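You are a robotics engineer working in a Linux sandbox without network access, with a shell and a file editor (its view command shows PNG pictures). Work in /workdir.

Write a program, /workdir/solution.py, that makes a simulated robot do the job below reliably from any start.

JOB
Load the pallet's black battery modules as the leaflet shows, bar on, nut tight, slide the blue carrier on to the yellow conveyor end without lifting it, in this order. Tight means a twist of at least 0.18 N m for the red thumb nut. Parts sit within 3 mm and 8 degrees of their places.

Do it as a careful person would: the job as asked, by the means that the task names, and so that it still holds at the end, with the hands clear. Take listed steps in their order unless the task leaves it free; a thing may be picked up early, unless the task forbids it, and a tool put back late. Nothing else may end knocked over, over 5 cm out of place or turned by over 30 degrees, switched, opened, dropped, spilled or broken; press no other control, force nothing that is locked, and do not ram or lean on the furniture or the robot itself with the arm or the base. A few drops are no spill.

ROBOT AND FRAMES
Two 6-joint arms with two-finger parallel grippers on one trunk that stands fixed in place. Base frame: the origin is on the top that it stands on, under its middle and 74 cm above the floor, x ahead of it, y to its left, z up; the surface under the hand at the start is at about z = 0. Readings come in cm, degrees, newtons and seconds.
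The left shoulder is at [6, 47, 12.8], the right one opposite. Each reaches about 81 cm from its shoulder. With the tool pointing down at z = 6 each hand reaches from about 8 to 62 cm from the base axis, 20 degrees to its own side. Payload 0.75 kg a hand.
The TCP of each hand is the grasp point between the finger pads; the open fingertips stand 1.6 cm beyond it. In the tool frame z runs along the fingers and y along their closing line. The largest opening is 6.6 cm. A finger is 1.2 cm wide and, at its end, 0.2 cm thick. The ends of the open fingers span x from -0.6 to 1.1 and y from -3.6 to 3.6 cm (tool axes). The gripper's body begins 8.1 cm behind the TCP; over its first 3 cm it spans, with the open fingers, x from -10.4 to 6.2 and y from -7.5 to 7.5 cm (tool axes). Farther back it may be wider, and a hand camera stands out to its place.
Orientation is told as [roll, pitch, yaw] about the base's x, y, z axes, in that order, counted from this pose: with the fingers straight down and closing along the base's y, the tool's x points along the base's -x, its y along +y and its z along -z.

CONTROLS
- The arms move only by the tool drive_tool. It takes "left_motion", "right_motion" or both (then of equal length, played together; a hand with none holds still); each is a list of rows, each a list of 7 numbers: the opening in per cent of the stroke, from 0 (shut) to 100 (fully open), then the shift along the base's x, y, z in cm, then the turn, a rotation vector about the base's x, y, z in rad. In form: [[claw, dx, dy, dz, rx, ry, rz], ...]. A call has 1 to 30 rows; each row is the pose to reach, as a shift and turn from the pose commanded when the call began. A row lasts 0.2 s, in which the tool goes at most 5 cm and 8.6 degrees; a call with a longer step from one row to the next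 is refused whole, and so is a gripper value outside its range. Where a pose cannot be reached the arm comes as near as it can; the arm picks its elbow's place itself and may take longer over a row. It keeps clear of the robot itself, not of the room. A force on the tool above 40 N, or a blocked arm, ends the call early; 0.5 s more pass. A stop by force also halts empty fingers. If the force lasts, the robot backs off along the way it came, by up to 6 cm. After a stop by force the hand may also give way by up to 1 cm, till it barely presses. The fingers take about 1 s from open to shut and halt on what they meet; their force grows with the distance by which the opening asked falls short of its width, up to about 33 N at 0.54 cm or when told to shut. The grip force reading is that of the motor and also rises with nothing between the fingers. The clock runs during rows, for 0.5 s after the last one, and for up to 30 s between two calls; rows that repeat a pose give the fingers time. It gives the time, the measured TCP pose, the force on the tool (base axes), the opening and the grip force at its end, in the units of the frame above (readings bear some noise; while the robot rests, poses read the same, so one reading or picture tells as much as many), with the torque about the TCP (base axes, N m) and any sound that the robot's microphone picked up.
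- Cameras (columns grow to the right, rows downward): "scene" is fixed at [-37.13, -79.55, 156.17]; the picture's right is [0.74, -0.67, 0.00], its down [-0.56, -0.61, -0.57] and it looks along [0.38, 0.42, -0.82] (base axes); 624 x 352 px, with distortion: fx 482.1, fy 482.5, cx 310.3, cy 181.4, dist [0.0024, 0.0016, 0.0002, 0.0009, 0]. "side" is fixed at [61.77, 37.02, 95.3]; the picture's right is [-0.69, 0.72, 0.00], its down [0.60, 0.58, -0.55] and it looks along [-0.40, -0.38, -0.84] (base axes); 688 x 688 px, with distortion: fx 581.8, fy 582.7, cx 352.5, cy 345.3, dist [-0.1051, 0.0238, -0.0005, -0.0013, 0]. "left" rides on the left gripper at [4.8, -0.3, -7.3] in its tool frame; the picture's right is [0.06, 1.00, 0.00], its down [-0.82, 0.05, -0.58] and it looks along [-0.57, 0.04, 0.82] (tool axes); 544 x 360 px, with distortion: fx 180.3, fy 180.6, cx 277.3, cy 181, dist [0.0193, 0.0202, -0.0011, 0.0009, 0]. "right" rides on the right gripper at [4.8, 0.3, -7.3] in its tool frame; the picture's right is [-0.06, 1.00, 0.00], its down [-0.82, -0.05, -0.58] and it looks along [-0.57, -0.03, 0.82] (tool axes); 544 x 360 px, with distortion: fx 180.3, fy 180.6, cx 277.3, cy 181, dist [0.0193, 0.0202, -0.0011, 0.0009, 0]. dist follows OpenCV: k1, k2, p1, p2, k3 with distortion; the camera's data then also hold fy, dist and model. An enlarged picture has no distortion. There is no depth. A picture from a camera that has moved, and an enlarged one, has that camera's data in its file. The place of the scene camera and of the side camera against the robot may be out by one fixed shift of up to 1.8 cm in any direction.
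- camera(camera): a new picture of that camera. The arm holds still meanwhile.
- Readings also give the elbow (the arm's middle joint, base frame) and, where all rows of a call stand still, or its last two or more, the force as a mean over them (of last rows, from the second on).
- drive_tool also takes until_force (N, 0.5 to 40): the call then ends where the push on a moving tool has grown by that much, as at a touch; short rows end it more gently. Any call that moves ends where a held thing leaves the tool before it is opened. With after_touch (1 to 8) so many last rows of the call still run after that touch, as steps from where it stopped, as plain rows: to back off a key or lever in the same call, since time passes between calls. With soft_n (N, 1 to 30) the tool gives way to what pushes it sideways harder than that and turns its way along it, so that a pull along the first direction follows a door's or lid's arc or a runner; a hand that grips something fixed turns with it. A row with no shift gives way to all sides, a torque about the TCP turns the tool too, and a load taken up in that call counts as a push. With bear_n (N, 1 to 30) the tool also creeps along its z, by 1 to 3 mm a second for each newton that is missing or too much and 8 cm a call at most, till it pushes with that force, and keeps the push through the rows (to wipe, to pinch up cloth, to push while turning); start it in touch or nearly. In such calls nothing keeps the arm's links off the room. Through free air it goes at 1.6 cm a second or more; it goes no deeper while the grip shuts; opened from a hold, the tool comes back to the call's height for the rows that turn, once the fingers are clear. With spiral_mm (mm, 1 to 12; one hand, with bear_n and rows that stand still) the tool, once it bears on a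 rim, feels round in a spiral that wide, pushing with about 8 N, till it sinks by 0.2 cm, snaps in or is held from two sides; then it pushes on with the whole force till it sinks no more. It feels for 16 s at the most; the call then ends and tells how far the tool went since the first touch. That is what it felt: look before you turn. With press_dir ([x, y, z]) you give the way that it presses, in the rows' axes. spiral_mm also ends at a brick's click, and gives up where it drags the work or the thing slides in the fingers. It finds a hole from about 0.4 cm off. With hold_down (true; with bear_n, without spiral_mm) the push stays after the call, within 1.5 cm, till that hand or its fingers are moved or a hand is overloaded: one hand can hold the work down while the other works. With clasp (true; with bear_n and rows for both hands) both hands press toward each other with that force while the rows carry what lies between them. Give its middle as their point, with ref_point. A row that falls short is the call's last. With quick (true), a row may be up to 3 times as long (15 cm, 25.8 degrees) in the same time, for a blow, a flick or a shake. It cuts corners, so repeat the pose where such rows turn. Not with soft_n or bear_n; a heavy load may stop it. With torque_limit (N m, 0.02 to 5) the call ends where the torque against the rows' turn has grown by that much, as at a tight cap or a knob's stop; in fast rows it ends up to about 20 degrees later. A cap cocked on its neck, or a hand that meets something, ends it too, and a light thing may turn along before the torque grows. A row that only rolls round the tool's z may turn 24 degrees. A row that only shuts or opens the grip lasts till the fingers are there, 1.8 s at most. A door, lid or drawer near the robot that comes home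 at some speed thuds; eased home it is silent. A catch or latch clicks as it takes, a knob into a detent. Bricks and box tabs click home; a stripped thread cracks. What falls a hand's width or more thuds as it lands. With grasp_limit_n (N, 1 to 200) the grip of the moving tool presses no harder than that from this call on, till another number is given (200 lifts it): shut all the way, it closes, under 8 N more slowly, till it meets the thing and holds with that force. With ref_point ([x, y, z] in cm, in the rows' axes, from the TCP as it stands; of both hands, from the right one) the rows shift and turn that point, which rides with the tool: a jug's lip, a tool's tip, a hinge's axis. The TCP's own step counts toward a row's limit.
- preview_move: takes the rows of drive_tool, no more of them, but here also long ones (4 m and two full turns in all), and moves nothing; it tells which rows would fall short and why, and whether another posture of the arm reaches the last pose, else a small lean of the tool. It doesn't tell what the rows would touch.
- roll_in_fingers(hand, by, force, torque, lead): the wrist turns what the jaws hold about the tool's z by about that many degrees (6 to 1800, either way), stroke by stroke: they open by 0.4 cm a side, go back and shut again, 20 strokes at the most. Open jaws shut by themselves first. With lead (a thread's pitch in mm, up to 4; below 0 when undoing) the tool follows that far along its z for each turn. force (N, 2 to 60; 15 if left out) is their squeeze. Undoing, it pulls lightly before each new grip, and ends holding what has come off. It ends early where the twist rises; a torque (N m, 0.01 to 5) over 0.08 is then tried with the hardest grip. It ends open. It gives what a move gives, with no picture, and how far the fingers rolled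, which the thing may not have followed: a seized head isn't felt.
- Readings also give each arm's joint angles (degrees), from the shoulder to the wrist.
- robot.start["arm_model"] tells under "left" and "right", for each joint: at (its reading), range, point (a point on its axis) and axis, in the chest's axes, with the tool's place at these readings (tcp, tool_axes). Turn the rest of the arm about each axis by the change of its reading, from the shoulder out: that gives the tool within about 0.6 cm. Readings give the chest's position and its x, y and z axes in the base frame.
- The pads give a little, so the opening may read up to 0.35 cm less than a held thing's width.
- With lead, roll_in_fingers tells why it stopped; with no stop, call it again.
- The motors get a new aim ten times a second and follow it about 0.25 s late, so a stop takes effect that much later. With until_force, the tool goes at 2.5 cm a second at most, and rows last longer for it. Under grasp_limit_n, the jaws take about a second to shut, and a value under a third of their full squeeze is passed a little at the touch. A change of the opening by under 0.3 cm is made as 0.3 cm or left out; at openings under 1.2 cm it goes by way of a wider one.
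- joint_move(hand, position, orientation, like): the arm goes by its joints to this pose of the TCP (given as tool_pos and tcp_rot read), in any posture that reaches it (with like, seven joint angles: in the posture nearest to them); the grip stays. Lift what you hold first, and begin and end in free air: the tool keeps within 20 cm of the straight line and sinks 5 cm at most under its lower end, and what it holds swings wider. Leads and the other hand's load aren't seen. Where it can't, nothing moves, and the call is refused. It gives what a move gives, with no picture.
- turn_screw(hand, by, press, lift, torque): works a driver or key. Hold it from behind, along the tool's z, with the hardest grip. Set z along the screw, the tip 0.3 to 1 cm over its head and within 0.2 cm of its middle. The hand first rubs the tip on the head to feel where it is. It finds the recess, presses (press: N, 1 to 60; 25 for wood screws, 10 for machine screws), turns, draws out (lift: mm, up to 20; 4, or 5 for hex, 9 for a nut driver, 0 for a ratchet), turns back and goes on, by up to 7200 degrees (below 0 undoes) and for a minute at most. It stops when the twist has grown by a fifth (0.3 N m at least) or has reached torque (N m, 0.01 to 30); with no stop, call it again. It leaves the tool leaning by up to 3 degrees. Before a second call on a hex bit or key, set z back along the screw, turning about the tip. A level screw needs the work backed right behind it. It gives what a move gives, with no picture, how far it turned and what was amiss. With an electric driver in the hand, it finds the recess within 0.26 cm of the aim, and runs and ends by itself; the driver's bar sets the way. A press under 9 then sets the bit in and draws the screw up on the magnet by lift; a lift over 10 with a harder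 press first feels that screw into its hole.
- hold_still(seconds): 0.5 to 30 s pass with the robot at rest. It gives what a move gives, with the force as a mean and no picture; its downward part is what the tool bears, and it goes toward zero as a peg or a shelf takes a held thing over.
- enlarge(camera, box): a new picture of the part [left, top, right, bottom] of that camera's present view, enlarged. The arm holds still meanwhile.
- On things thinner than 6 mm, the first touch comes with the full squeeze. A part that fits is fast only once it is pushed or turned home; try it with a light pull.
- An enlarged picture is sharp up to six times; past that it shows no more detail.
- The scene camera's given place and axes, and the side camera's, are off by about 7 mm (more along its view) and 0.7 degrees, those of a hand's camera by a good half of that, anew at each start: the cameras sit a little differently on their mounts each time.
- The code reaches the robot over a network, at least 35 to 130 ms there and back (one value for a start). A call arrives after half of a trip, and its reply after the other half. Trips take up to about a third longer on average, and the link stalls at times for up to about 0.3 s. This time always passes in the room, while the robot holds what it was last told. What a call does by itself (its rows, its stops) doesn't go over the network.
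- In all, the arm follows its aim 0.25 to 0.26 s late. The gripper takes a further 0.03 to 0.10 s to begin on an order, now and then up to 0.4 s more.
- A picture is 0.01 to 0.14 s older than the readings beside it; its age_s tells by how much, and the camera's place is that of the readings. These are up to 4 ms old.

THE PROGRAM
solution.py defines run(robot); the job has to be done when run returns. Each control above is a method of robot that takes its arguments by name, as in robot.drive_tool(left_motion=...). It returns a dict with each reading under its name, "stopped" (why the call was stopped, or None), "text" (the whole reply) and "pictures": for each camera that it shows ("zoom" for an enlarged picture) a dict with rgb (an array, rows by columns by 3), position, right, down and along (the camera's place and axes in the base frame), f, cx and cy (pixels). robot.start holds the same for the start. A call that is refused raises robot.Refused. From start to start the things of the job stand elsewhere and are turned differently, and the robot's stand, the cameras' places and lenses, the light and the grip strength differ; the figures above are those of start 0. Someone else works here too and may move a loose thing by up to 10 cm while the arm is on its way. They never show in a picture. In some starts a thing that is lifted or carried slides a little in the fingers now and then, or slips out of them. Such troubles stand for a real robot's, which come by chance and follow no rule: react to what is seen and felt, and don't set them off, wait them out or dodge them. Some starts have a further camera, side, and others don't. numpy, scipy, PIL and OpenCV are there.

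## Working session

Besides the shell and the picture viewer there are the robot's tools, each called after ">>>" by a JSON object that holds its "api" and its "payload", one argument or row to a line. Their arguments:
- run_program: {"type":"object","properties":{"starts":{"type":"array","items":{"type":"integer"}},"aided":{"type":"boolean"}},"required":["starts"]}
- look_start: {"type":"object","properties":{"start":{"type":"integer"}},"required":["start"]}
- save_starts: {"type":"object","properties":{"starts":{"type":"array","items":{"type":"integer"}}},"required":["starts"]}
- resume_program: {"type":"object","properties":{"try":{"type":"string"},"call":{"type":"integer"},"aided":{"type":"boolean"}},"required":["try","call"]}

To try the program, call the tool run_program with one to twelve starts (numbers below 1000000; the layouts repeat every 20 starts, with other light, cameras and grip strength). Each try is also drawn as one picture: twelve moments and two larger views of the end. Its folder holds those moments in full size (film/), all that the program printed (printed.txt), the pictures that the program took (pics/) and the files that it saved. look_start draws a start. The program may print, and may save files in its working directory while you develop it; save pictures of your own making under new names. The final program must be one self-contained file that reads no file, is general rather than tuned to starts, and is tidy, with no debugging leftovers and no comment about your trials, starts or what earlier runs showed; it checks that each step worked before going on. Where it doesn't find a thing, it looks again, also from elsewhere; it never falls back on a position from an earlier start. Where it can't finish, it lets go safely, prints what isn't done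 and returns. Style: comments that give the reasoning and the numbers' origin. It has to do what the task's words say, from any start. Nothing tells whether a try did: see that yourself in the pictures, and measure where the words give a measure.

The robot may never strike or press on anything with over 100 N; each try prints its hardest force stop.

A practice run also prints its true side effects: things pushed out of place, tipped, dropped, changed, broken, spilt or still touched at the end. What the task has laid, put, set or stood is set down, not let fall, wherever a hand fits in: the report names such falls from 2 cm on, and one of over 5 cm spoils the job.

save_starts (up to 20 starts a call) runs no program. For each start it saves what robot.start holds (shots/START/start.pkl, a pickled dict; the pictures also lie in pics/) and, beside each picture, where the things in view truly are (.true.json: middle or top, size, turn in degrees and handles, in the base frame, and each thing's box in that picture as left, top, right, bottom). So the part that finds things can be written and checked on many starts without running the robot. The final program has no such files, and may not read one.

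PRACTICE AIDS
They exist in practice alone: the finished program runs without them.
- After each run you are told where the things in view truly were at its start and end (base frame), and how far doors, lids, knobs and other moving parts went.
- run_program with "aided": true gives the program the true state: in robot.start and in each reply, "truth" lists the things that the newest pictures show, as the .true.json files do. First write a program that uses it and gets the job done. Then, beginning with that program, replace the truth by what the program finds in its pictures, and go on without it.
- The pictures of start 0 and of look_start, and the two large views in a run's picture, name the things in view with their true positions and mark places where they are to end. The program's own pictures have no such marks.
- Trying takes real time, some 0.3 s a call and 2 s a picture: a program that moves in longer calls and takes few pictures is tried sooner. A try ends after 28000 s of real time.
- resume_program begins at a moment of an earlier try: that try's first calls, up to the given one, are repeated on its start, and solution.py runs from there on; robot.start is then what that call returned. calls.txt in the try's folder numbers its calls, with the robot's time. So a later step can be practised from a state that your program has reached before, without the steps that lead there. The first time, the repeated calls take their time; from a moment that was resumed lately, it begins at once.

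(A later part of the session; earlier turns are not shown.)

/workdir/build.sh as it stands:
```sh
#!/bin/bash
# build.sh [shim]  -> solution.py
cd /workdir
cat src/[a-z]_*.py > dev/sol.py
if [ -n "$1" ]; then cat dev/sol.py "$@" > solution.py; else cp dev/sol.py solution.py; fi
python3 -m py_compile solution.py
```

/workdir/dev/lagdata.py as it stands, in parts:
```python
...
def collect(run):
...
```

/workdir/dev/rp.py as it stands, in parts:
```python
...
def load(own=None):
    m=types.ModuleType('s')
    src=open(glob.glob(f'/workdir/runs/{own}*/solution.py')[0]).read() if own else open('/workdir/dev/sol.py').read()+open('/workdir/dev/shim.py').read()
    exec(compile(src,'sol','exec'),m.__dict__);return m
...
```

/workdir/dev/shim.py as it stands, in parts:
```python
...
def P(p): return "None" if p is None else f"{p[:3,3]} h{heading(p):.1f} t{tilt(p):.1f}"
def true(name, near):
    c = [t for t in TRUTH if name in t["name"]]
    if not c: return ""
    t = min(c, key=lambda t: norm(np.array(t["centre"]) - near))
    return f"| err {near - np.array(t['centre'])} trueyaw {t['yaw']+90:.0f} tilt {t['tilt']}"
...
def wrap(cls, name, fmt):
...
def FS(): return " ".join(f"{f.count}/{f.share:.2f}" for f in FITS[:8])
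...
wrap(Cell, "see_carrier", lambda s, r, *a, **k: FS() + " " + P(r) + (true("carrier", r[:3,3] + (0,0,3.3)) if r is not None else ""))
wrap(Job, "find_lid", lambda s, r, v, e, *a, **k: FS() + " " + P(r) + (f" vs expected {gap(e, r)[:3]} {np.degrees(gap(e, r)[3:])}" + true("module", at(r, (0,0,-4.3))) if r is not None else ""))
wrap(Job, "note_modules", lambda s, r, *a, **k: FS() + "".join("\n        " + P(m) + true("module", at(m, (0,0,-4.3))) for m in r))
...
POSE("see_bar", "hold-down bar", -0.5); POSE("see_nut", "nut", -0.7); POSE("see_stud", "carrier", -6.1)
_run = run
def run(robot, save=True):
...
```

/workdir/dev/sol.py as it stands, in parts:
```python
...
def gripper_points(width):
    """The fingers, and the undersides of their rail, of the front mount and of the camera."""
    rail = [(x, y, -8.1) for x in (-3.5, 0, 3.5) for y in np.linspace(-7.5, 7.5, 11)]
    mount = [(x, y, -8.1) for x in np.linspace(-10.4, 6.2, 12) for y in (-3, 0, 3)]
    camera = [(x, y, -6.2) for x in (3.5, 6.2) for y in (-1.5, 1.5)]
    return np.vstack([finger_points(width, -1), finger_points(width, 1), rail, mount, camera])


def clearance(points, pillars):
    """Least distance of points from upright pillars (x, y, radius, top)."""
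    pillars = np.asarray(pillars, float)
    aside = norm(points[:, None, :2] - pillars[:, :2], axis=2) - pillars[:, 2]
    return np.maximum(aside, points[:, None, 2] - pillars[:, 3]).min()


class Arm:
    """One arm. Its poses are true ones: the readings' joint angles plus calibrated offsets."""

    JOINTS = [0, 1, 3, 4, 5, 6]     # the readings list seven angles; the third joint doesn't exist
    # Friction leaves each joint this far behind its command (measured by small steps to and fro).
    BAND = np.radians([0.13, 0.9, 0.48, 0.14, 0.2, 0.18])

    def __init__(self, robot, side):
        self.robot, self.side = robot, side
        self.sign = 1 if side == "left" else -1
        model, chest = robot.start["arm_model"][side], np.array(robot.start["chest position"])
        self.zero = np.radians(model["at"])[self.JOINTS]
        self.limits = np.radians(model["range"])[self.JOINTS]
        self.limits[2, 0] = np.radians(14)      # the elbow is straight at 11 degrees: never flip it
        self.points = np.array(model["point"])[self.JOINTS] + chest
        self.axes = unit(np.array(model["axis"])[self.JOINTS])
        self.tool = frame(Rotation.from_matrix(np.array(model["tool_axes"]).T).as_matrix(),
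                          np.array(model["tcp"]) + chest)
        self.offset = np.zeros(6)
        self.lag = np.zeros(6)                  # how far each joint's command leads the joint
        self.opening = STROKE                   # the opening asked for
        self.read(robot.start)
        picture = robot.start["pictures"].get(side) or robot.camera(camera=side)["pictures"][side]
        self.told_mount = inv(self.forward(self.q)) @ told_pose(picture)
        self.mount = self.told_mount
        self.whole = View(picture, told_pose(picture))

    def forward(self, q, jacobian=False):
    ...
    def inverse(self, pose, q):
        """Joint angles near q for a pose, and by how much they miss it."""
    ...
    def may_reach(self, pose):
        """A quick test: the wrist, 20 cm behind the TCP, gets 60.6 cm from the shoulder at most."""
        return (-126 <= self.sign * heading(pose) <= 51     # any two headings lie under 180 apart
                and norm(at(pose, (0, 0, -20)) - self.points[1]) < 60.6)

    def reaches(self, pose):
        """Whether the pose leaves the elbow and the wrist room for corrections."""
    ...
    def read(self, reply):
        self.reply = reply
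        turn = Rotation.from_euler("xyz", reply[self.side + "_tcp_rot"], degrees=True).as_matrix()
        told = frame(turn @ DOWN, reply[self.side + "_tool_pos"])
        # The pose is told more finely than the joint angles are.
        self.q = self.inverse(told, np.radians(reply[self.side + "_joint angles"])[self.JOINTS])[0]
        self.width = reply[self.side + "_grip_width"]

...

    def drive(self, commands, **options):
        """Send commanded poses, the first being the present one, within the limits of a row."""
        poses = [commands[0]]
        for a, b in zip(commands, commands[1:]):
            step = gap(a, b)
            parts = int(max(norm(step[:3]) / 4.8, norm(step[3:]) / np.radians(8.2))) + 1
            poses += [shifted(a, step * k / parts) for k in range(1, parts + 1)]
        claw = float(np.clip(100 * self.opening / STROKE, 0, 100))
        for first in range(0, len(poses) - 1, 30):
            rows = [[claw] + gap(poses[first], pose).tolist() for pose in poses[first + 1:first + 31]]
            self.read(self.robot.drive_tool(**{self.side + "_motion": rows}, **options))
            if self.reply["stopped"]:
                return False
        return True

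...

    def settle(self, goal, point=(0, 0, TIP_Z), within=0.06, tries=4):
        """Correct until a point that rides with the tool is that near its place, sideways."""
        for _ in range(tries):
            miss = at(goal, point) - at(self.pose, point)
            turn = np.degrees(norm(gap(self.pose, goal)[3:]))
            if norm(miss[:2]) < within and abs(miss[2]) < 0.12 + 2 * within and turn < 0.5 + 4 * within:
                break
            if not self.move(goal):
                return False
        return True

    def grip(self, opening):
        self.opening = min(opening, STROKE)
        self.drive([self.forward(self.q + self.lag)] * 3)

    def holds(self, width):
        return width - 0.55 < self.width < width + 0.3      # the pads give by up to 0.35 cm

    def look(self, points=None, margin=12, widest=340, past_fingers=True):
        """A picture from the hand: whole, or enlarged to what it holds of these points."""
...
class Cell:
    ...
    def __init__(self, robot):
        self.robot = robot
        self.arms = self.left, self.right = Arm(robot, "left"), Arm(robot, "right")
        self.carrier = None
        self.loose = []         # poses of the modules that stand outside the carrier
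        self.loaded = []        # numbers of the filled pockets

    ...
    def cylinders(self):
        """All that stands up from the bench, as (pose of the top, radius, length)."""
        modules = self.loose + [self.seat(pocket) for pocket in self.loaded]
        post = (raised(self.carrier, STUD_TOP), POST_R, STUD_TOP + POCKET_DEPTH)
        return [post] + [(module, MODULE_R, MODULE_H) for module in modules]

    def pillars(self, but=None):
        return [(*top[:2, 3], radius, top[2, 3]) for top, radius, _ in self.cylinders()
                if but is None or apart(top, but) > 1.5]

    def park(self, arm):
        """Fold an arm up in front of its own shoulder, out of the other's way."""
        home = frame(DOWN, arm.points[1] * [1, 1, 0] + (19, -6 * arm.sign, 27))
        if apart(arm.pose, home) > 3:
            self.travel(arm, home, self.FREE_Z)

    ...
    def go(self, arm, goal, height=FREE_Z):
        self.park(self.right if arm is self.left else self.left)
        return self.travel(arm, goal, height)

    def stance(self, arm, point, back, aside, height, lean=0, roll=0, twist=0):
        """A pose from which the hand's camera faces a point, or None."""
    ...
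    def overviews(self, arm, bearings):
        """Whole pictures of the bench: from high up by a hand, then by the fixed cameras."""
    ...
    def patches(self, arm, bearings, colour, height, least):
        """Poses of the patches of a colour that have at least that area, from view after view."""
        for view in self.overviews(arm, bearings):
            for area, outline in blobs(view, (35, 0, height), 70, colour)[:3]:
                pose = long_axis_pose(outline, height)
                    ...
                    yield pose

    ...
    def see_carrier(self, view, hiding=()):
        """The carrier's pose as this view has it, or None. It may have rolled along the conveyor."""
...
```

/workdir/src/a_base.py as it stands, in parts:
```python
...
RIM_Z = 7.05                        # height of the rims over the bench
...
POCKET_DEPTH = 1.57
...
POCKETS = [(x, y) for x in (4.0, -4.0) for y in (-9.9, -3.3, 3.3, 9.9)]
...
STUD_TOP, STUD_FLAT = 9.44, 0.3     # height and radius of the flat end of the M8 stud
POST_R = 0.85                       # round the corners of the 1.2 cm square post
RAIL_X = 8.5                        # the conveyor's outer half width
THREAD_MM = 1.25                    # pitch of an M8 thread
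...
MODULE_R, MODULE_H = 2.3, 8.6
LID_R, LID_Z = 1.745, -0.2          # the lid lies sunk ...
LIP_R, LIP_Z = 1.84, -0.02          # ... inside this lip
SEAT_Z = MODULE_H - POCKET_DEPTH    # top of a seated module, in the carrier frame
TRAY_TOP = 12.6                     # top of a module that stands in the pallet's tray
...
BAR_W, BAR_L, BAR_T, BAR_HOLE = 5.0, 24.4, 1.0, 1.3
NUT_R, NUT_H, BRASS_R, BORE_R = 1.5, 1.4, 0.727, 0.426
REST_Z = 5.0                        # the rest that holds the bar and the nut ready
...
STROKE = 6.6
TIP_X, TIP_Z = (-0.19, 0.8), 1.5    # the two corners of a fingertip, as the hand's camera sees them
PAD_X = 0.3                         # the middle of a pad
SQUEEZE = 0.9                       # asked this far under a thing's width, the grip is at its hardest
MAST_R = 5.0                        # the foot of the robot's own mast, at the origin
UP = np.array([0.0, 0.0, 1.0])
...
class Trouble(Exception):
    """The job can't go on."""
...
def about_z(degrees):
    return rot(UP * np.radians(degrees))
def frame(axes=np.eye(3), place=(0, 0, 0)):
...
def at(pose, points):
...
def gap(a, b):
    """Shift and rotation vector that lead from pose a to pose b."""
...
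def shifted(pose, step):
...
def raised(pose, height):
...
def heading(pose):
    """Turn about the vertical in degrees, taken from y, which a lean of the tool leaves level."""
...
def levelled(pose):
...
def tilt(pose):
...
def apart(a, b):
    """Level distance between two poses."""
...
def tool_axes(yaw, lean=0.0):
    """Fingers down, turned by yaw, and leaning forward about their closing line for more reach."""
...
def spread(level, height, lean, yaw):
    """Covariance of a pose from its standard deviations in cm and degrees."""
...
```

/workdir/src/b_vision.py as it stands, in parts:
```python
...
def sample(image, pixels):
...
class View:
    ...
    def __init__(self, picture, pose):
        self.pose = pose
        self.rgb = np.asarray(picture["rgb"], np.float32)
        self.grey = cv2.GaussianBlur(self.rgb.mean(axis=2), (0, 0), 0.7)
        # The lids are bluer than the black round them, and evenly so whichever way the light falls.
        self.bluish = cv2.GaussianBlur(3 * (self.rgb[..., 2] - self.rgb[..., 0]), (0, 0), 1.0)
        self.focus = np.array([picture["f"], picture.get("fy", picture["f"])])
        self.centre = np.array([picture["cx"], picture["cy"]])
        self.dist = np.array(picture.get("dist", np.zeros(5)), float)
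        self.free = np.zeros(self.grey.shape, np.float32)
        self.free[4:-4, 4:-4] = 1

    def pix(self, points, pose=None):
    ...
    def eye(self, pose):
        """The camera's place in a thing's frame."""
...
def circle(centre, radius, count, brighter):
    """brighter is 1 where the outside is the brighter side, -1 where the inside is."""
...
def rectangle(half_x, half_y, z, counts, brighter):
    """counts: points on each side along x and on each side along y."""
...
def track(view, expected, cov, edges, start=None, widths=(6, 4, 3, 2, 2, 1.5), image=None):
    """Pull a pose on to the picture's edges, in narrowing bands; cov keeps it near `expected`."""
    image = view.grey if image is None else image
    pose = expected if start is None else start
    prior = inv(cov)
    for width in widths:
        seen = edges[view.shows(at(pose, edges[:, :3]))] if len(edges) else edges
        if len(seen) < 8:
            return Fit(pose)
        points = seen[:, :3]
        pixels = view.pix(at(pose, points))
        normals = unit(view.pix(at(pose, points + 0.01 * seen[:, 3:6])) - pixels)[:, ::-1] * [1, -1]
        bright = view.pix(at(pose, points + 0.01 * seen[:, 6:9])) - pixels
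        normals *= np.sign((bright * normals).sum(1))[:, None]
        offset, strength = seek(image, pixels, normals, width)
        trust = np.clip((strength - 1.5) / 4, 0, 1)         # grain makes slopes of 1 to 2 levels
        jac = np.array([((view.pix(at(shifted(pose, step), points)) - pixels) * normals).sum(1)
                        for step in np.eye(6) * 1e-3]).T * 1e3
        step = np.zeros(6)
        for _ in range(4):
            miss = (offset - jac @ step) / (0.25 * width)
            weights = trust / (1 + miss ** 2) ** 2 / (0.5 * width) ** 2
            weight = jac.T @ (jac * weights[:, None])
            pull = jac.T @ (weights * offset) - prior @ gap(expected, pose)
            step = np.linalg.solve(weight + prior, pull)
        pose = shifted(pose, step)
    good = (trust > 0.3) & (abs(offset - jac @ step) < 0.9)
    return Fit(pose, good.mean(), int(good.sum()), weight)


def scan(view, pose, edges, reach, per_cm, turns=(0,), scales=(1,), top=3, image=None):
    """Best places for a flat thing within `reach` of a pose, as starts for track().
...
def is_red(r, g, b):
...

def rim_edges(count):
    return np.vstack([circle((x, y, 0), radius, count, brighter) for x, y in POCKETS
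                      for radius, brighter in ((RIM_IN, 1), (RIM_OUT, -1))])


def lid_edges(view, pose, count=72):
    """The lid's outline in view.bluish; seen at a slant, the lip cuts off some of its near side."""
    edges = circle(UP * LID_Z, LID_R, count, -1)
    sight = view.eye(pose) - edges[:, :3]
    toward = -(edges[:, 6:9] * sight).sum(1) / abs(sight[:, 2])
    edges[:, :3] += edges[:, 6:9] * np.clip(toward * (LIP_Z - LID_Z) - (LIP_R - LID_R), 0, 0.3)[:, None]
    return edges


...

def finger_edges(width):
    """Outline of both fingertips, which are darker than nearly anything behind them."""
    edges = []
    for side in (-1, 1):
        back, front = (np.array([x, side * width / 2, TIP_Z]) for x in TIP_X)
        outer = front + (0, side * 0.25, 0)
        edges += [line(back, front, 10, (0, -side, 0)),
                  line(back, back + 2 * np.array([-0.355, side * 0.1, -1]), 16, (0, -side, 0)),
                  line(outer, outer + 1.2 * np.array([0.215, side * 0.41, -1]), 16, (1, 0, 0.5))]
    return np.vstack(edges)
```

View /workdir/v/a.png

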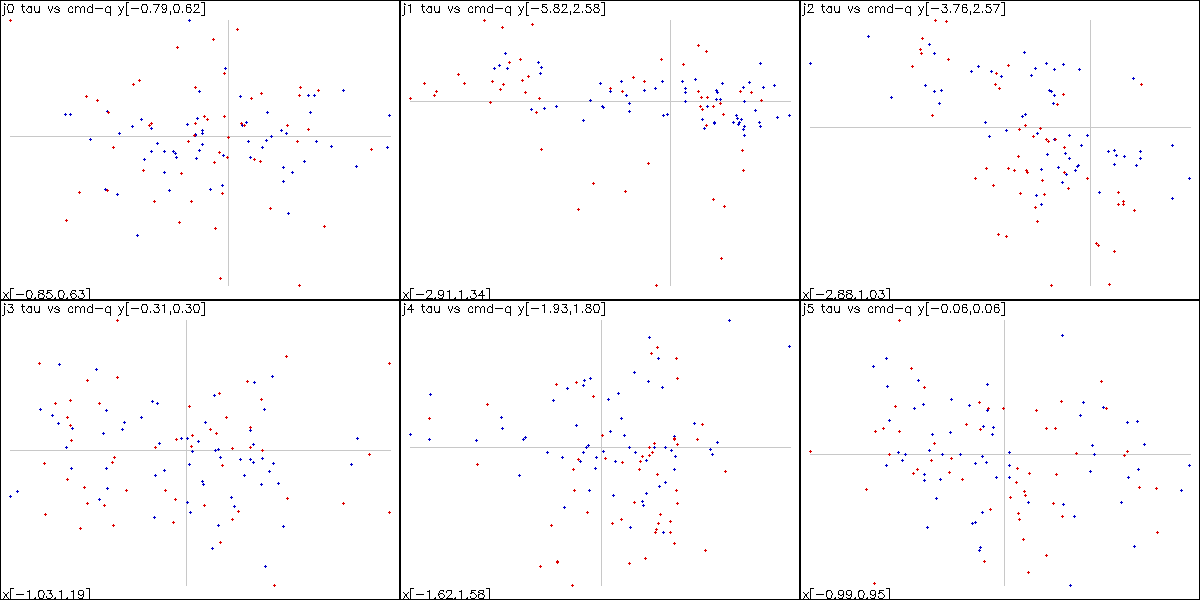

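```bash
cd /workdir && cat > /tmp/b.py <<'E'
import sys;sys.path.insert(0,'/workdir/dev')
from lagdata import *
from scipy.optimize import least_squares
np.set_printoptions(precision=2,suppress=True,linewidth=200)
D=collect('007')
press={41,42,55,57,68,70,81,83,95,97,106,107,120,122,136,144,151}
def model(x,off=True):
    B=np.radians(x[:6]);state={'left':np.zeros(6),'right':np.zeros(6)};out=[]
    for d in D:
        s=state[d['side']]
        for a,b in zip(d['qs'],d['qs'][1:]): s=np.clip(s+(b-a),-B,B)
        state[d['side']]=s
        if d['n'] in press or np.abs(d['qs'][-1]-d['qs'][0]).max()<1e-4: continue
        lag=s.copy()
        lag[1]+=np.radians(d['Jz'][1]/50*(x[6]+x[7]*d['held']));lag[2]+=np.radians(d['Jz'][2]/30*(x[8]+x[9]*d['held']))
        q=d['q'] if d['later'] is None else d['later']
        e=d['J']@(d['qs'][-1]-q-lag)
        if off: e[:3]-=x[10:13] if d['side']=='left' else x[13:16]
        out.append(np.r_[e[:3],e[3:]*10,d['held'],len(d['qs'])])
    return np.array(out)
for off in(True,False):
    r=least_squares(lambda x:np.r_[model(x,off)[:,:6].ravel(),x*1e-2],np.r_[.13,.9,.48,.14,.2,.18,np.zeros(10)],diff_step=1e-2)
    E=model(r.x,off);print(r.x,'\nrms',E[:,:6].std(0),'mean',E[:,:6].mean(0),'zrange',E[:,2].min().round(2),E[:,2].max().round(2))
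E
python3 /tmp/b.py
```

```text
[ 0.11  1.11  0.38  0.1   0.15  0.14  1.47  0.12 -0.06  0.08  0.24 -0.14 -0.2   0.14  0.16 -0.19] 
rms [0.14 0.11 0.19 0.07 0.09 0.03] mean [ 0.    0.   -0.    0.02  0.02  0.01] zrange -0.57 0.47
[0.08 1.09 0.45 0.03 0.26 0.13 0.92 0.18 0.2  0.25 0.   0.   0.   0.   0.   0.  ] 
rms [0.14 0.12 0.24 0.07 0.09 0.03] mean [ 0.12  0.   -0.05  0.02  0.02  0.01] zrange -0.74 0.4
```

```bash
cd /workdir && python3 - <<'E'
p='/workdir/src/c_arm.py';s=open(p).read()
s=s.replace('''    BAND = np.radians([0.13, 0.9, 0.48, 0.14, 0.2, 0.18])
''','''    BAND = np.radians([0.12, 1.0, 0.45, 0.12, 0.2, 0.16])
    # Gravity bends the shoulder and the elbow by this much for each cm of lever, and a load more.
    SAG, LOAD_SAG = np.radians([[0, 0.02, 0.007, 0, 0, 0], [0, 0.004, 0.008, 0, 0, 0]])
''')
s=s.replace('''        self.lag = np.zeros(6)                  # how far each joint's command leads the joint
        self.opening = STROKE                   # the opening asked for
        self.read(robot.start)
''','''        self.slack = np.zeros(6)                # where each joint stands in its friction band
        self.opening = STROKE                   # the opening asked for
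        self.pressed = False                    # whether the command lies beyond something touched
        self.read(robot.start)
        self.command = self.q                   # the joint angles of the pose last commanded
''')
a=s.index('    def drive(self');b=s.index('    def settle(')
s=s[:a]+'''    def sag(self, q):
        loaded = self.opening < self.width - 0.4
        return self.forward(q, jacobian=True)[1][2] * (self.SAG + loaded * self.LOAD_SAG)

    def resume(self, reply):
        """Take up from a call that left the command at an unknown place near the tool."""
        self.read(reply)
        self.slack = np.zeros(6)
        self.command = self.q + self.sag(self.q)

    def drive(self, commands, **options):
        """Send commanded joint angles as rows within a row's limits; False if stopped."""
        poses = [self.forward(self.command)]
        for pose in map(self.forward, commands):
            last = poses[-1]
            step = gap(last, pose)
            parts = int(max(norm(step[:3]) / 4.8, norm(step[3:]) / np.radians(8.2))) + 1
            poses += [shifted(last, step * k / parts) for k in range(1, parts + 1)]
        claw = float(np.clip(100 * self.opening / STROKE, 0, 100))
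        for first in range(0, len(poses) - 1, 30):
            rows = [[claw] + gap(poses[first], pose).tolist() for pose in poses[first + 1:first + 31]]
            reply = self.robot.drive_tool(**{self.side + "_motion": rows}, **options)
            if reply["stopped"]:
                self.resume(reply)
                return False
            self.read(reply)
        self.command = commands[-1]
        return True

    def move(self, *waypoints, speed=4.0, pressing=False, **options):
        """Go through the waypoints in straight lines, at `speed` cm a row; False if stopped.

        Each joint is commanded ahead by its sag, and by its friction band in the direction in
        which it moves. What these two leave unexplained here still holds after a short step.
        """
        q, slack, start, commands = self.q, self.slack, self.pose, []
        rest = 0 if self.pressed else self.command - q - slack - self.sag(q)
        for goal in waypoints:
            step = gap(start, goal)
            length = max(norm(step[:3]), np.degrees(norm(step[3:])) / 1.8)
            pace = np.ones(int(length / speed) + (2 if length > 0.6 * speed else 1))
            pace[[0, -1]] = 0.5                 # gentle starts and stops keep the corners sharp
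            for part in np.cumsum(pace) / pace.sum():
                ahead = self.inverse(shifted(start, step * part), q + self.offset)[0] - self.offset
                q, slack = ahead, np.clip(slack + 10 * (ahead - q), -self.BAND, self.BAND)
                rest = rest * np.exp(-max(length - 4, 0) / len(pace) / 8)
                commands.append(q + slack + self.sag(q) + rest)
            start = goal
        short = abs(q - self.q).max() < 0.05
        self.slack, self.pressed = slack, pressing
        arrived = self.drive(commands + commands[-1:], **options)
        if arrived and short and not pressing:  # a joint that stayed put didn't cross its band
            self.slack = np.clip(slack + q - self.q, -self.BAND, self.BAND)
        return arrived

'''+s[b:]
s=s.replace("self.drive([self.forward(self.q + self.lag)] * 3)","self.drive([self.command] * 3)")
open(p,'w').write(s)

p='/workdir/src/b_vision.py';s=open(p).read()
s=s.replace('''        self.bluish = cv2.GaussianBlur(3 * (self.rgb[..., 2] - self.rgb[..., 0]), (0, 0), 1.0)
''','''        self.bluish = cv2.GaussianBlur(5 * (self.rgb[..., 2] - self.rgb[..., 0]), (0, 0), 1.3)
        self.green = cv2.GaussianBlur(self.rgb[..., 1], (0, 0), 0.7)    # parts brass from red best
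''')
s=s.replace("abs(offset - jac @ step) < 0.9)","abs(offset - jac @ step) < 0.6 * width)")
a=s.index('def lid_edges');b=s.index('def finger_edges')
s=s[:a]+s[b:]
s=s.replace('''def rim_edges''','''def is_yellow(r, g, b):
    return (r > 1.8 * b) & (g > 1.6 * b) & (g > 0.7 * r) & (r > 70)


def rim_edges''')
open(p,'w').write(s)
E
git init -q 2>/dev/null; mv src/d_cell.py src/e_cell.py; mv src/e_job.py src/f_job.py
cat > src/d_parts.py <<'E'
# ---------------------------------------------------------------------------------------------
# The three kinds of part: how each looks and how it may be held

class Part:
    STANDING = spread(0.5, 0.2, 0.5, 5)     # how well a pose is known before the fit
    HELD = spread(0.5, 0.7, 6, 8)           # a part may have slid in the fingers
    turns, symmetry = (0,), (0,)            # yaws that tell it apart, and yaws that don't
    least = 0.55                            # share of its edges that has to be seen

    def __init__(self):
        self.opening = min(self.width + 0.9, STROKE)
        self.loose = []                     # poses of those that stand about, not yet fitted

    def spot(self, view, expected, reach, cov, turns=(0,), scales=(1,), top=2):
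        """Poses of such parts within reach of the expected pose, the best first."""
        image, fits = getattr(view, self.channel), []
        per_cm = np.clip(view.focus[0] / norm(view.eye(expected)), 4, min(24, 170 / reach))
        for start in scan(view, expected, self.sketch(), reach, per_cm, turns, scales, top, image):
            fit = track(view, start, cov, self.edges(view, start), widths=(8, 5, 3), image=image)
            if fit.share > 0.4:
                edges = self.edges(view, fit.pose)
                fit = track(view, fit.pose, cov, edges, widths=(3, 2, 2), image=image)
                if fit.share > 0.7 and fit.count > self.least * len(edges) and self.check(view, fit.pose):
                    fits.append(fit)
        return [self.turned(view, fit.pose) for fit in sorted(fits, key=lambda fit: -fit.count)]

    def check(self, view, pose):
        return True

    def turned(self, view, pose):
        return pose

    def grips(self, source):
        """(cost, the tool's pose in the part's frame), with the pads' middle on the part's axis."""
        for lean in self.leans:
            for yaw in self.yaws:
                axes = tool_axes(yaw, lean)
                for extra, depth in enumerate(self.depths):
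                    depth = min(depth, source[2, 3] - 0.3)
                    yield 0.06 * lean + extra, frame(axes, -UP * depth - axes @ (self.pad, 0, TIP_Z))


class Module(Part):
    name, channel = "module", "bluish"
    width, height, radius = 2 * MODULE_R, MODULE_H, MODULE_R
    tops = (TRAY_TOP, MODULE_H)
    # 2.5 cm deep, the fingers' wedge still fits between two modules of a row.
    leans, yaws, depths, pad = (0, 6, 12, 18), range(-180, 180, 6), (2.5,), PAD_X

    def sketch(self):
        return circle(UP * LID_Z, LID_R - 0.02, 40, -1)

    def edges(self, view, pose):
        """The lid's outline; seen at a slant, the lip cuts off some of its near side."""
        edges = circle(UP * LID_Z, LID_R, 72, -1)
        sight = view.eye(pose) - edges[:, :3]
        slant = -(edges[:, 6:9] * sight).sum(1) / abs(sight[:, 2])
        edges[:, :3] += edges[:, 6:9] * np.clip(slant * (LIP_Z - LID_Z) - (LIP_R - LID_R), 0, 0.3)[:, None]
        return edges

    def turned(self, view, pose):
        """The pose turned so that y runs along the lid's line, within a quarter turn."""
        angles = np.arange(-90, 90, 1.0)
        strip = np.stack(np.broadcast_arrays(np.linspace(-0.3, 0.3, 13)[:, None],
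                                             np.linspace(-1.35, 1.35, 28), LID_Z + 0.04), axis=-1)
        points = np.array([strip @ about_z(angle).T for angle in angles])
        profile = sample(view.bluish, view.pix(at(pose, points))).mean(axis=2)
        valley = (np.minimum(profile[:, :-8], profile[:, 8:]) - profile[:, 4:-4]).max(axis=1)
        score = cv2.GaussianBlur(np.tile(valley, 3)[None], (0, 0), 1.5)[0, len(angles):-len(angles)]
        return pose @ frame(about_z(angles[np.argmax(score)]))


class Bar(Part):
    name, channel = "bar", "grey"
    width, height, radius = BAR_W, BAR_T, BAR_L / 2
    tops = (REST_Z + BAR_T, BAR_T)
    turns, symmetry, least = range(-90, 90, 3), (0, 180), 0.35
    # Held at its middle, where it balances and where the fingertips fit between the modules.
    leans, yaws, depths, pad = (0, 6, 12, 18), (-90, 90), (1.3, 0.85), PAD_X
    HOLE = rectangle(BAR_HOLE / 2, BAR_HOLE / 2, 0, (12, 12), 1)

    def sketch(self):
        return np.vstack([rectangle(BAR_W / 2, BAR_L / 2, 0, (8, 24), -1), self.HOLE[::2]])

    def edges(self, view, pose):
        return np.vstack([rectangle(BAR_W / 2, BAR_L / 2, 0, (10, 50), -1), self.HOLE])

    def check(self, view, pose):
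        """Only the hole tells where along the bar the picture is."""
        still = spread(0.01, 0.01, 0.01, 0.01)
        return track(view, pose, still, self.HOLE, widths=(2.5,)).count > 0.5 * len(self.HOLE)


class Nut(Part):
    name, channel = "nut", "green"
    width, height, radius = 2 * NUT_R - 0.05, NUT_H, NUT_R
    tops = (REST_Z + NUT_H, NUT_H)
    symmetry = range(-180, 180, 60)
    # Held on the tool's own axis, about which the wrist will turn it, and clear of its underside.
    leans, yaws, depths, pad = (0,), range(-180, 180, 10), (NUT_H - 0.35,), 0.0

    def sketch(self):
        return np.vstack([circle(UP * 0, BRASS_R, 48, -1), circle(UP * 0, BORE_R, 24, 1)])

    def edges(self, view, pose):
        return self.sketch()

    def check(self, view, pose):
        ring = sample(view.rgb, view.pix(at(pose, circle(UP * 0, 1.05, 24, 1)[:, :3])))
        return is_red(*ring.T).mean() > 0.5


E
python3 - <<'E'
p='/workdir/src/e_cell.py';s=open(p).read()
s=s.replace('''        self.loose = []         # poses of the modules that stand outside the carrier
''','''        self.module, self.bar, self.nut = Module(), Bar(), Nut()
''')
s=s.replace("modules = self.loose + [","modules = self.module.loose + [")
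a=s.index('    def pillars');b=s.index('    def park')
s=s[:a]+'''    def pillars(self, but):
        """What a hand has to keep clear of, as (x, y, radius, top), but for the thing at a pose."""
        rails = [(*at(self.carrier, (x, y, 0))[:2], 1.0, RAIL_Z)
                 for x in (1 - RAIL_X, RAIL_X - 1) for y in np.arange(-48, 16, 1.5)]
        return np.array(rails + [(0, 0, MAST_R, 10)] + [
            (*top[:2, 3], radius, top[2, 3]) for top, radius, _ in self.cylinders() if apart(top, but) > 1.5])

'''+s[b:]
open(p,'w').write(s)
p='/workdir/src/a_base.py';s=open(p).read()
s=s.replace("RAIL_X = 8.5                        # the conveyor's outer half width","RAIL_X, RAIL_Z = 8.5, 5.6           # the conveyor's outer half width and its rails' height")
open(p,'w').write(s)
E
cat > src/f_job.py <<'E'
# ---------------------------------------------------------------------------------------------
# Finding, taking and carrying a part

class Handler(Cell):
    HOVER = 1.5             # a carried part waits this far above its place for the last look

    def note(self, part, view, middle, reach, top):
        """Bring the list of loose parts up to date with what a view shows round a point."""
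        seen = []
        taken = [self.seat(pocket) for pocket in range(len(POCKETS))] if part is self.module else []
        for pose in part.spot(view, frame(place=(*middle[:2], top)), reach, part.STANDING, part.turns, top=12):
            if all(apart(pose, other) > 3 for other in seen + taken):
                seen.append(levelled(pose))
        if part is self.module:
            part.loose = seen + [old for old in part.loose if all(apart(old, new) > 4 for new in seen)]
        elif seen:
            part.loose = seen[:1]
        return seen

    def hints(self, part):
        """(arm, point) where a whole picture suggests such a part."""
        if part is self.module:
            for tray in self.patches(self.left, (35, 0, 70), is_brown, 5, 80):
                yield self.left, [at(tray, (0, along, 0)) for along in (-6, 6)]
        elif part is self.nut:
            for patch in self.patches(self.right, (15, 50, -15), is_red, part.tops[0], 2.5):
                yield self.right, [patch[:3, 3]]
        else:
            plane = frame(place=(35, -20, part.tops[0]))
            for view in self.overviews(self.right, (30, 60, 0)):
                for pose in scan(view, plane, part.sketch(), 32, 4, part.turns, top=2):
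                    yield self.right, [pose[:3, 3]]

    def survey(self, part):
        """Look at the likely places from above, high enough to clear whatever stands there."""
        for arm, points in self.hints(part):
            for point in points:
                pose = self.stance(arm, point, 1, 0, 25 if part is self.module else 22, 6)
                if pose is not None and self.go(arm, pose):
                    reach = 14 if part is self.module else 6
                    view = arm.look(circle((*point[:2], part.tops[0]), reach - 2, 12, 1)[:, :3], margin=0)
                    for top in part.tops:
                        self.note(part, view, point, reach, top)
            if part.loose:
                return
        raise Trouble(f"no {part.name} is to be seen")

    def carry_height(self, part, source, target):
        """Height for a part's top at which it clears all that stands near its way."""
        way = np.linspace(source[:2, 3], target[:2, 3], 60)
        tops = [top for x, y, radius, top in self.pillars(source)
                if norm(way - (x, y), axis=1).min() < radius + part.radius + 1.5]
        if part is not self.module:     # the fingers' tips hang nearly as low as these flat parts
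            tops.append(RIM_Z + STUD_TOP)
        return max(tops + [RIM_Z]) + 1.8 + part.height

    def room(self, part, tool, pillars):
        near = pillars[norm(pillars[:, :2] - tool[:2, 3], axis=1) < 20]
        return clearance(at(tool, gripper_points(part.opening)), near) if len(near) else 9.0

    def plan(self, arm, part, source, target):
        """The grip with most room at both ends and the target's turn for it; None if out of reach."""
        pillars, height = self.pillars(source), self.carry_height(part, source, target)
        options = []
        for cost, grip in part.grips(source):
            for turned in (target @ frame(about_z(turn)) for turn in part.symmetry):
                ends = [source @ grip, turned @ grip]
                if all(arm.may_reach(end) for end in ends):
                    room = min(self.room(part, end, pillars) for end in ends)
                    twist = sum(abs(heading(end) + 40 * arm.sign) for end in ends)
                    if room > 0.2:
                        options.append((cost + 3 * max(0.9 - room, 0) + 0.002 * twist, grip, turned))
        for _, grip, turned in sorted(options, key=lambda option: option[0]):
            if all(arm.reaches(raised(end, up) @ grip) for end in (turned, source)
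                   for up in (height - end[2, 3], 0)):
                return grip, turned
        return None

    def bench_place(self, part):
        """A free spot that both arms reach, between the mast and the conveyor."""
        x = min((MAST_R + self.carrier[0, 3] - RAIL_X) / 2 + 2, 15)
        spots = [frame(place=(x, y, part.height)) for y in (-3, -5, -1, -7, 1, 3)]
        return max(spots, key=lambda spot: min([apart(spot, other) for other in self.module.loose] + [13]))

    def take(self, arm, part, source, grip):
        """Look at a part from just above and grasp it. Gives its pose in the tool frame, or None."""
        depth = -at(grip, (0, 0, TIP_Z))[2]
        arm.opening = part.opening
        self.go(arm, raised(source @ grip, depth + 2.2))
        view = arm.look(at(source, circle(UP * 0, 8 if part is self.module else 4, 12, 1)[:, :3]), margin=0)
        part.loose = [other for other in part.loose if other is not source]
        seen = self.note(part, view, source[:3, 3], 11 if part is self.module else 3, source[2, 3])
        seen = [pose for pose in seen if apart(source, pose) < 1.2]
        if not seen:
            return None         # it has been moved: plan anew
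        found = min((seen[0] @ frame(about_z(turn)) for turn in part.symmetry),
                    key=lambda pose: norm(gap(source, pose)[3:]))
        if part is self.nut:
            found = frame(source[:3, :3], found[:3, 3])
        tool = found @ grip
        if norm(gap(source, found)[3:]) > np.radians(8) or self.room(part, tool, self.pillars(found)) < 0.1:
            return None
        within = 0.2 if part is self.module else 0.07
        if arm.move(raised(tool, depth + 0.7), tool, speed=2.5) and arm.settle(tool, within=within):
            in_hand = inv(arm.pose) @ found
            arm.grip(part.width - SQUEEZE)
            if arm.holds(part.width):
                part.loose = [other for other in part.loose if other is not seen[0]]
                return in_hand
        arm.grip(part.opening)
        return None

    def see_held(self, arm, part, in_hand, points=np.zeros((0, 3))):
        """A picture of the held part and of these points, and the part's pose in it or None."""
        expected = arm.pose @ in_hand
        ring = circle(UP * 0, part.width / 2 + 0.3, 8, 1)[:, :3]
        view = arm.look(np.vstack([at(expected, ring), points]))
        turns = range(-12, 13, 3) if part is self.bar else (0,)
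        seen = part.spot(view, expected, 1.5, part.HELD, turns, np.linspace(0.8, 1.1, 7))
        return view, seen[0] if seen else None

    def carry(self, arm, part, in_hand, goal):
        """Carry the held part to a pose, over everything in between."""
        source = arm.pose @ in_hand
        height = self.carry_height(part, source, goal) + arm.pose[2, 3] - source[2, 3]
        self.go(arm, goal @ inv(in_hand), height)
        return arm.holds(part.width)

    def let_go(self, arm, part):
        arm.grip(part.opening)
        arm.move(raised(arm.pose, part.depths[0] + 1.5), speed=2.5)

    def set_down(self, arm, part, in_hand, spot):
        """Stand the held part on the bench; False if it was lost on the way."""
        if not self.carry(arm, part, in_hand, raised(spot, self.HOVER)):
            return False
        _, seen = self.see_held(arm, part, in_hand)
        in_hand = in_hand if seen is None else inv(arm.pose) @ seen
        arm.move(raised(spot, 0.7) @ inv(in_hand), raised(spot, -0.3) @ inv(in_hand), speed=1, pressing=True)
        if not arm.holds(part.width):
            return False
        self.let_go(arm, part)
        part.loose.append(spot)
        return True

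    def fetch(self, part, target, fit):
        """Bring a part to its place and have fit(arm, in_hand, target) put it in.

        One arm takes it all the way if it can; else it changes hands on the bench.
        """
        for _ in range(10):
            if not part.loose:
                self.survey(part)
            source = min(part.loose, key=lambda pose: (pose[2, 3] > part.height + 2, apart(pose, target)))
            by_target = sorted(self.arms, key=lambda arm: norm(target[:3, 3] - arm.points[1]))
            legs = [(arm, target) for arm in by_target] + [(by_target[1], self.bench_place(part)),
                                                           (by_target[0], self.bench_place(part))]
            for arm, goal in legs:
                if plan := self.plan(arm, part, source, goal):
                    break
            else:
                raise Trouble(f"a {part.name} stands where no hand can take it")
            in_hand = self.take(arm, part, source, plan[0])
            if in_hand is None:
                continue
            if goal is not target:
                self.set_down(arm, part, in_hand, plan[1])
            elif fit(arm, in_hand, plan[1]):
                return
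        raise Trouble(f"the {part.name} couldn't be brought to its place")


# ---------------------------------------------------------------------------------------------
# The job

class Job(Handler):
    def insert_module(self, arm, in_hand, seat):
        part, pocket = self.module, self.pocket
        if not self.carry(arm, part, in_hand, raised(seat, POCKET_DEPTH + self.HOVER)):
            return False
        for _ in range(3):
            view, seen = self.see_held(arm, part, in_hand, at(seat, circle(-UP * SEAT_Z, 7, 8, 1)[:, :3]))
            in_hand = in_hand if seen is None else inv(arm.pose) @ seen
            seat = self.seat(pocket, self.see_carrier(view, [(arm.pose @ in_hand, MODULE_R, MODULE_H)]))
            arm.settle(raised(seat, POCKET_DEPTH + 0.6) @ inv(in_hand), at(in_hand, -UP * MODULE_H), 0.12)
            arm.move(raised(seat, -0.35) @ inv(in_hand), speed=1.0, pressing=True)
            if not arm.holds(part.width):
                return False
            _, seen = self.see_held(arm, part, in_hand)
            if seen is not None and abs(seen[2, 3] - seat[2, 3]) < 0.5:
                self.let_go(arm, part)
                self.loaded.append(pocket)
                return True
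            arm.move(raised(seat, POCKET_DEPTH + self.HOVER) @ inv(in_hand), speed=1.5)
        raise Trouble("a module won't go into its pocket")

    def load_modules(self):
        for self.pocket in range(len(POCKETS)):
            self.fetch(self.module, self.seat(self.pocket), self.insert_module)

    def lay_bar(self, arm, in_hand, place):
        part = self.bar
        above = STUD_TOP - SEAT_Z + self.HOVER
        stud = at(self.carrier, UP * STUD_TOP)
        aside = frame(place=(-4.6, 2.5, above))
        if not self.carry(arm, part, in_hand, place @ aside):
            return False
        view, seen = self.see_held(arm, part, in_hand, stud + circle(UP * 0, 1.5, 8, 1)[:, :3])
        in_hand = in_hand if seen is None else inv(arm.pose) @ seen
        arm.look(stud + circle(UP * 0, 1.5, 8, 1)[:, :3])
        arm.move(raised(place, above) @ inv(in_hand), speed=2)
        arm.settle(raised(place, above - 0.9) @ inv(in_hand), in_hand[:3, 3], 0.07)
        arm.move(raised(place, 1.4) @ inv(in_hand), speed=0.8)
        self.see_held(arm, part, in_hand)
        arm.settle(raised(place, 1.4) @ inv(in_hand), in_hand[:3, 3], 0.07)
        arm.move(raised(place, -0.3) @ inv(in_hand), speed=0.8, pressing=True)
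        _, seen = self.see_held(arm, part, in_hand)
        if seen is None or abs(seen[2, 3] - place[2, 3]) > 0.4:
            raise Trouble("the bar won't go on")
        self.let_go(arm, part)
        arm.look(stud + circle(UP * 0, 3, 8, 1)[:, :3])
        return True

    def fit_bar(self):
        self.fetch(self.bar, raised(self.carrier, SEAT_Z + BAR_T), self.lay_bar)

    def start_nut(self, arm, in_hand, place):
        part = self.nut
        stud = at(self.carrier, UP * STUD_TOP)
        tool = raised(place, self.HOVER) @ inv(in_hand)
        if not self.carry(arm, part, in_hand, tool @ frame(place=(-2.2, 0, 0)) @ in_hand):
            return False
        view, seen = self.see_held(arm, part, in_hand, stud + circle(UP * 0, 2.8, 8, 1)[:, :3])
        in_hand = in_hand if seen is None else inv(arm.pose) @ seen
        arm.look(stud + circle(UP * 0, 1.0, 8, 1)[:, :3])
        arm.move(raised(place, 0.6) @ inv(in_hand), speed=1.5)
        arm.settle(raised(place, 0.4) @ inv(in_hand), in_hand[:3, 3], 0.05)
        self.see_held(arm, part, in_hand)
        arm.move(raised(place, -0.35) @ inv(in_hand), speed=0.4, pressing=True)
        self.see_held(arm, part, in_hand)
        for by in (360, 1800, 1800, 1800):
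            arm.resume(self.robot.roll_in_fingers(hand=arm.side, by=by, force=15, torque=0.35, lead=THREAD_MM))
            self.see_held(arm, part, in_hand)
            if arm.reply["stopped"]:
                break
        arm.opening = part.opening
        self.let_go(arm, part)
        return True

    def fit_nut(self):
        self.fetch(self.nut, raised(self.carrier, STUD_TOP + NUT_H), self.start_nut)

    def send_off(self):
        arm = self.right
        self.go(arm, self.stance(arm, at(self.carrier, (0, -36, 0)), 0, 0, 30, 8))
        arm.look()
        arm.look(at(self.carrier, circle((0, -38, -2), 14, 8, 1)[:, :3]))


def run(robot):
    job = Job(robot)
    steps = [("finding the carrier", job.get_ready), ("loading the modules", job.load_modules),
             ("putting the bar on", job.fit_bar), ("tightening the nut", job.fit_nut),
             ("sliding the carrier", job.send_off)]
    for number, (_, step) in enumerate(steps):
        try:
            step()
        except (Trouble, robot.Refused) as trouble:
            print(f"Stopped: {trouble}. Not done: {', '.join(name for name, _ in steps[number:])}.")
            break
    for arm in job.arms:
        job.park(arm)
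E
python3 - <<'E'
p='/workdir/dev/shim.py';s=open(p).read()
a=s.index('wrap(Job, "find_lid"');b=s.index('_run = run')
s=s[:a]+'''NAMES = {"module": "module", "bar": "hold-down bar", "nut": "nut"}
def tr(part, m): return true(NAMES[part.name], at(m, (0, 0, -part.height / 2)))
wrap(Handler, "note", lambda s, r, part, *a, **k: part.name + " " + FS() + "".join("\\n        " + P(m) + tr(part, m) for m in r))
def held(s, r, arm, part, ih, *a, **k):
    if r[1] is None: return part.name + " " + FS() + " None"
    g = gap(ih, inv(arm.pose) @ r[1])
    return part.name + " " + FS() + " " + P(r[1]) + f" inhand {(inv(arm.pose) @ r[1])[:3,3]} d{g[:3]} {np.degrees(g[3:]).round(1)}" + tr(part, r[1])
wrap(Handler, "see_held", held)
wrap(Cell, "see_stud", lambda s, r, *a, **k: FS() + " " + P(r) + (true("carrier", at(r, (0,0,-6.1))) if r is not None else ""))
'''+s[b:]
open(p,'w').write(s)
E
./build.sh dev/shim.py && cat > dev/t2.py <<'E'
import pickle,sys,time,json,glob
sys.path.insert(0,'/workdir/dev')
from sol import *
np.set_printoptions(precision=1,suppress=True,linewidth=170)
def truth(s):
    th={};mods={}
    for f in glob.glob(f'shots/{s}/pics/*.true.json'):
        for t in json.load(open(f))['things']:
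            if 'module' in t['name']: mods[tuple(t['centre'])]=t
            else: th[t['name']]=t
    return th,list(mods.values())
def mk(s):
    class R: start=pickle.load(open(f'shots/{s}/start.pkl','rb'))
    job=Job(R);th,mods=truth(s)
    job.carrier=frame(place=(*th['blue carrier']['centre'][:2],RIM_Z))
    job.module.loose=[frame(about_z(m['yaw']+90),(*m['centre'][:2],TRAY_TOP)) for m in mods]
    b=th['hold-down bar'];job.bar.loose=[frame(about_z(b['yaw']+90),(*b['centre'][:2],6))]
    job.nut.loose=[job.bar.loose[0]@frame(place=(0,-16.5,.4))]
    return job,th
if __name__=='__main__':
  for s in range(20):
    job,th=mk(s);t=time.time();out=[]
    def take(arm,part,source,grip):
        part.loose=[m for m in part.loose if m is not source];job.last=(arm,part,source,grip);return inv(grip)
    def rec(tag,goal):
        arm,part,source,grip=job.last;room=min(job.room(part,e@grip,job.pillars(source)) for e in(source,goal))
        out.append(f"{arm.side[0]}{tag}:{tilt(grip):.0f}/{room:.1f}"+('' if part is job.module else f"/h{heading(source@grip):.0f},{heading(goal@grip):.0f}/d{-at(grip,(0,0,TIP_Z))[2]:.1f}"))
    job.take=take
    job.set_down=lambda arm,part,ih,spot:(rec('b',spot),part.loose.append(spot))
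    def fit(arm,ih,t): rec(job.last[1].name[0].upper(),t);return True
    try:
        for p in range(8): job.fetch(job.module,job.seat(p),fit);job.loaded.append(p)
        out=[f"{len(out)} legs"]
        job.fetch(job.bar,raised(job.carrier,SEAT_Z+BAR_T),fit);job.fetch(job.nut,raised(job.carrier,STUD_TOP+NUT_H),fit)
    except Trouble as e: out.append(str(e))
    print(s,' '.join(out),round(time.time()-t,1))
E
python3 dev/t2.py
```

```text
0 12 legs rB:0/0.5/h97,90/d1.3 rN:0/1.1/h47,40/d1.0 2.6
1 14 legs rB:0/0.5/h95,90/d1.3 rN:0/1.1/h45,40/d1.0 3.1
2 14 legs rB:0/0.5/h83,90/d1.3 rN:0/1.1/h33,40/d1.0 3.1
3 10 legs rB:0/0.5/h90,90/d1.3 rN:0/1.1/h40,40/d1.0 2.1
4 14 legs rB:0/0.5/h87,90/d1.3 rN:0/1.1/h37,40/d1.0 3.1
5 13 legs rB:0/0.5/h100,90/d1.3 rN:0/1.1/h50,40/d1.0 2.9
6 9 legs rB:18/0.3/h81,90/d1.2 rb:0/1.3/h31,40/d1.0 lN:0/1.1/h-40,-40/d1.0 2.2
7 12 legs rB:0/0.5/h90,90/d1.3 rN:0/1.1/h40,40/d1.0 2.8
8 14 legs rB:0/0.5/h87,90/d1.3 rN:0/1.1/h37,40/d1.0 2.9
9 10 legs rB:0/0.5/h100,90/d1.3 rN:0/1.1/h50,40/d1.0 2.3
10 9 legs rB:18/0.3/h96,90/d1.2 rb:0/1.3/h46,40/d1.0 lN:0/1.1/h-40,-40/d1.0 2.0
11 10 legs rB:0/0.5/h92,90/d1.3 rN:0/1.1/h42,40/d1.0 2.2
12 13 legs rB:0/0.5/h81,90/d1.3 rN:0/1.1/h31,40/d1.0 2.7
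13 12 legs rB:0/0.5/h86,90/d1.3 rN:0/1.1/h36,40/d1.0 2.6
14 14 legs rB:0/0.5/h84,90/d1.3 rN:0/1.1/h34,40/d1.0 3.0
15 13 legs rB:0/0.5/h91,90/d1.3 rN:0/1.1/h41,40/d1.0 2.8
16 14 legs rB:0/0.5/h91,90/d1.3 rN:0/1.1/h41,40/d1.0 3.0
17 13 legs rB:0/0.5/h94,90/d1.3 rN:0/1.1/h44,40/d1.0 2.8
18 14 legs rB:0/0.5/h80,90/d1.3 rN:0/1.1/h40,50/d1.0 3.0
19 12 legs rB:0/0.5/h93,90/d1.3 rN:0/1.1/h43,40/d1.0 2.7
```

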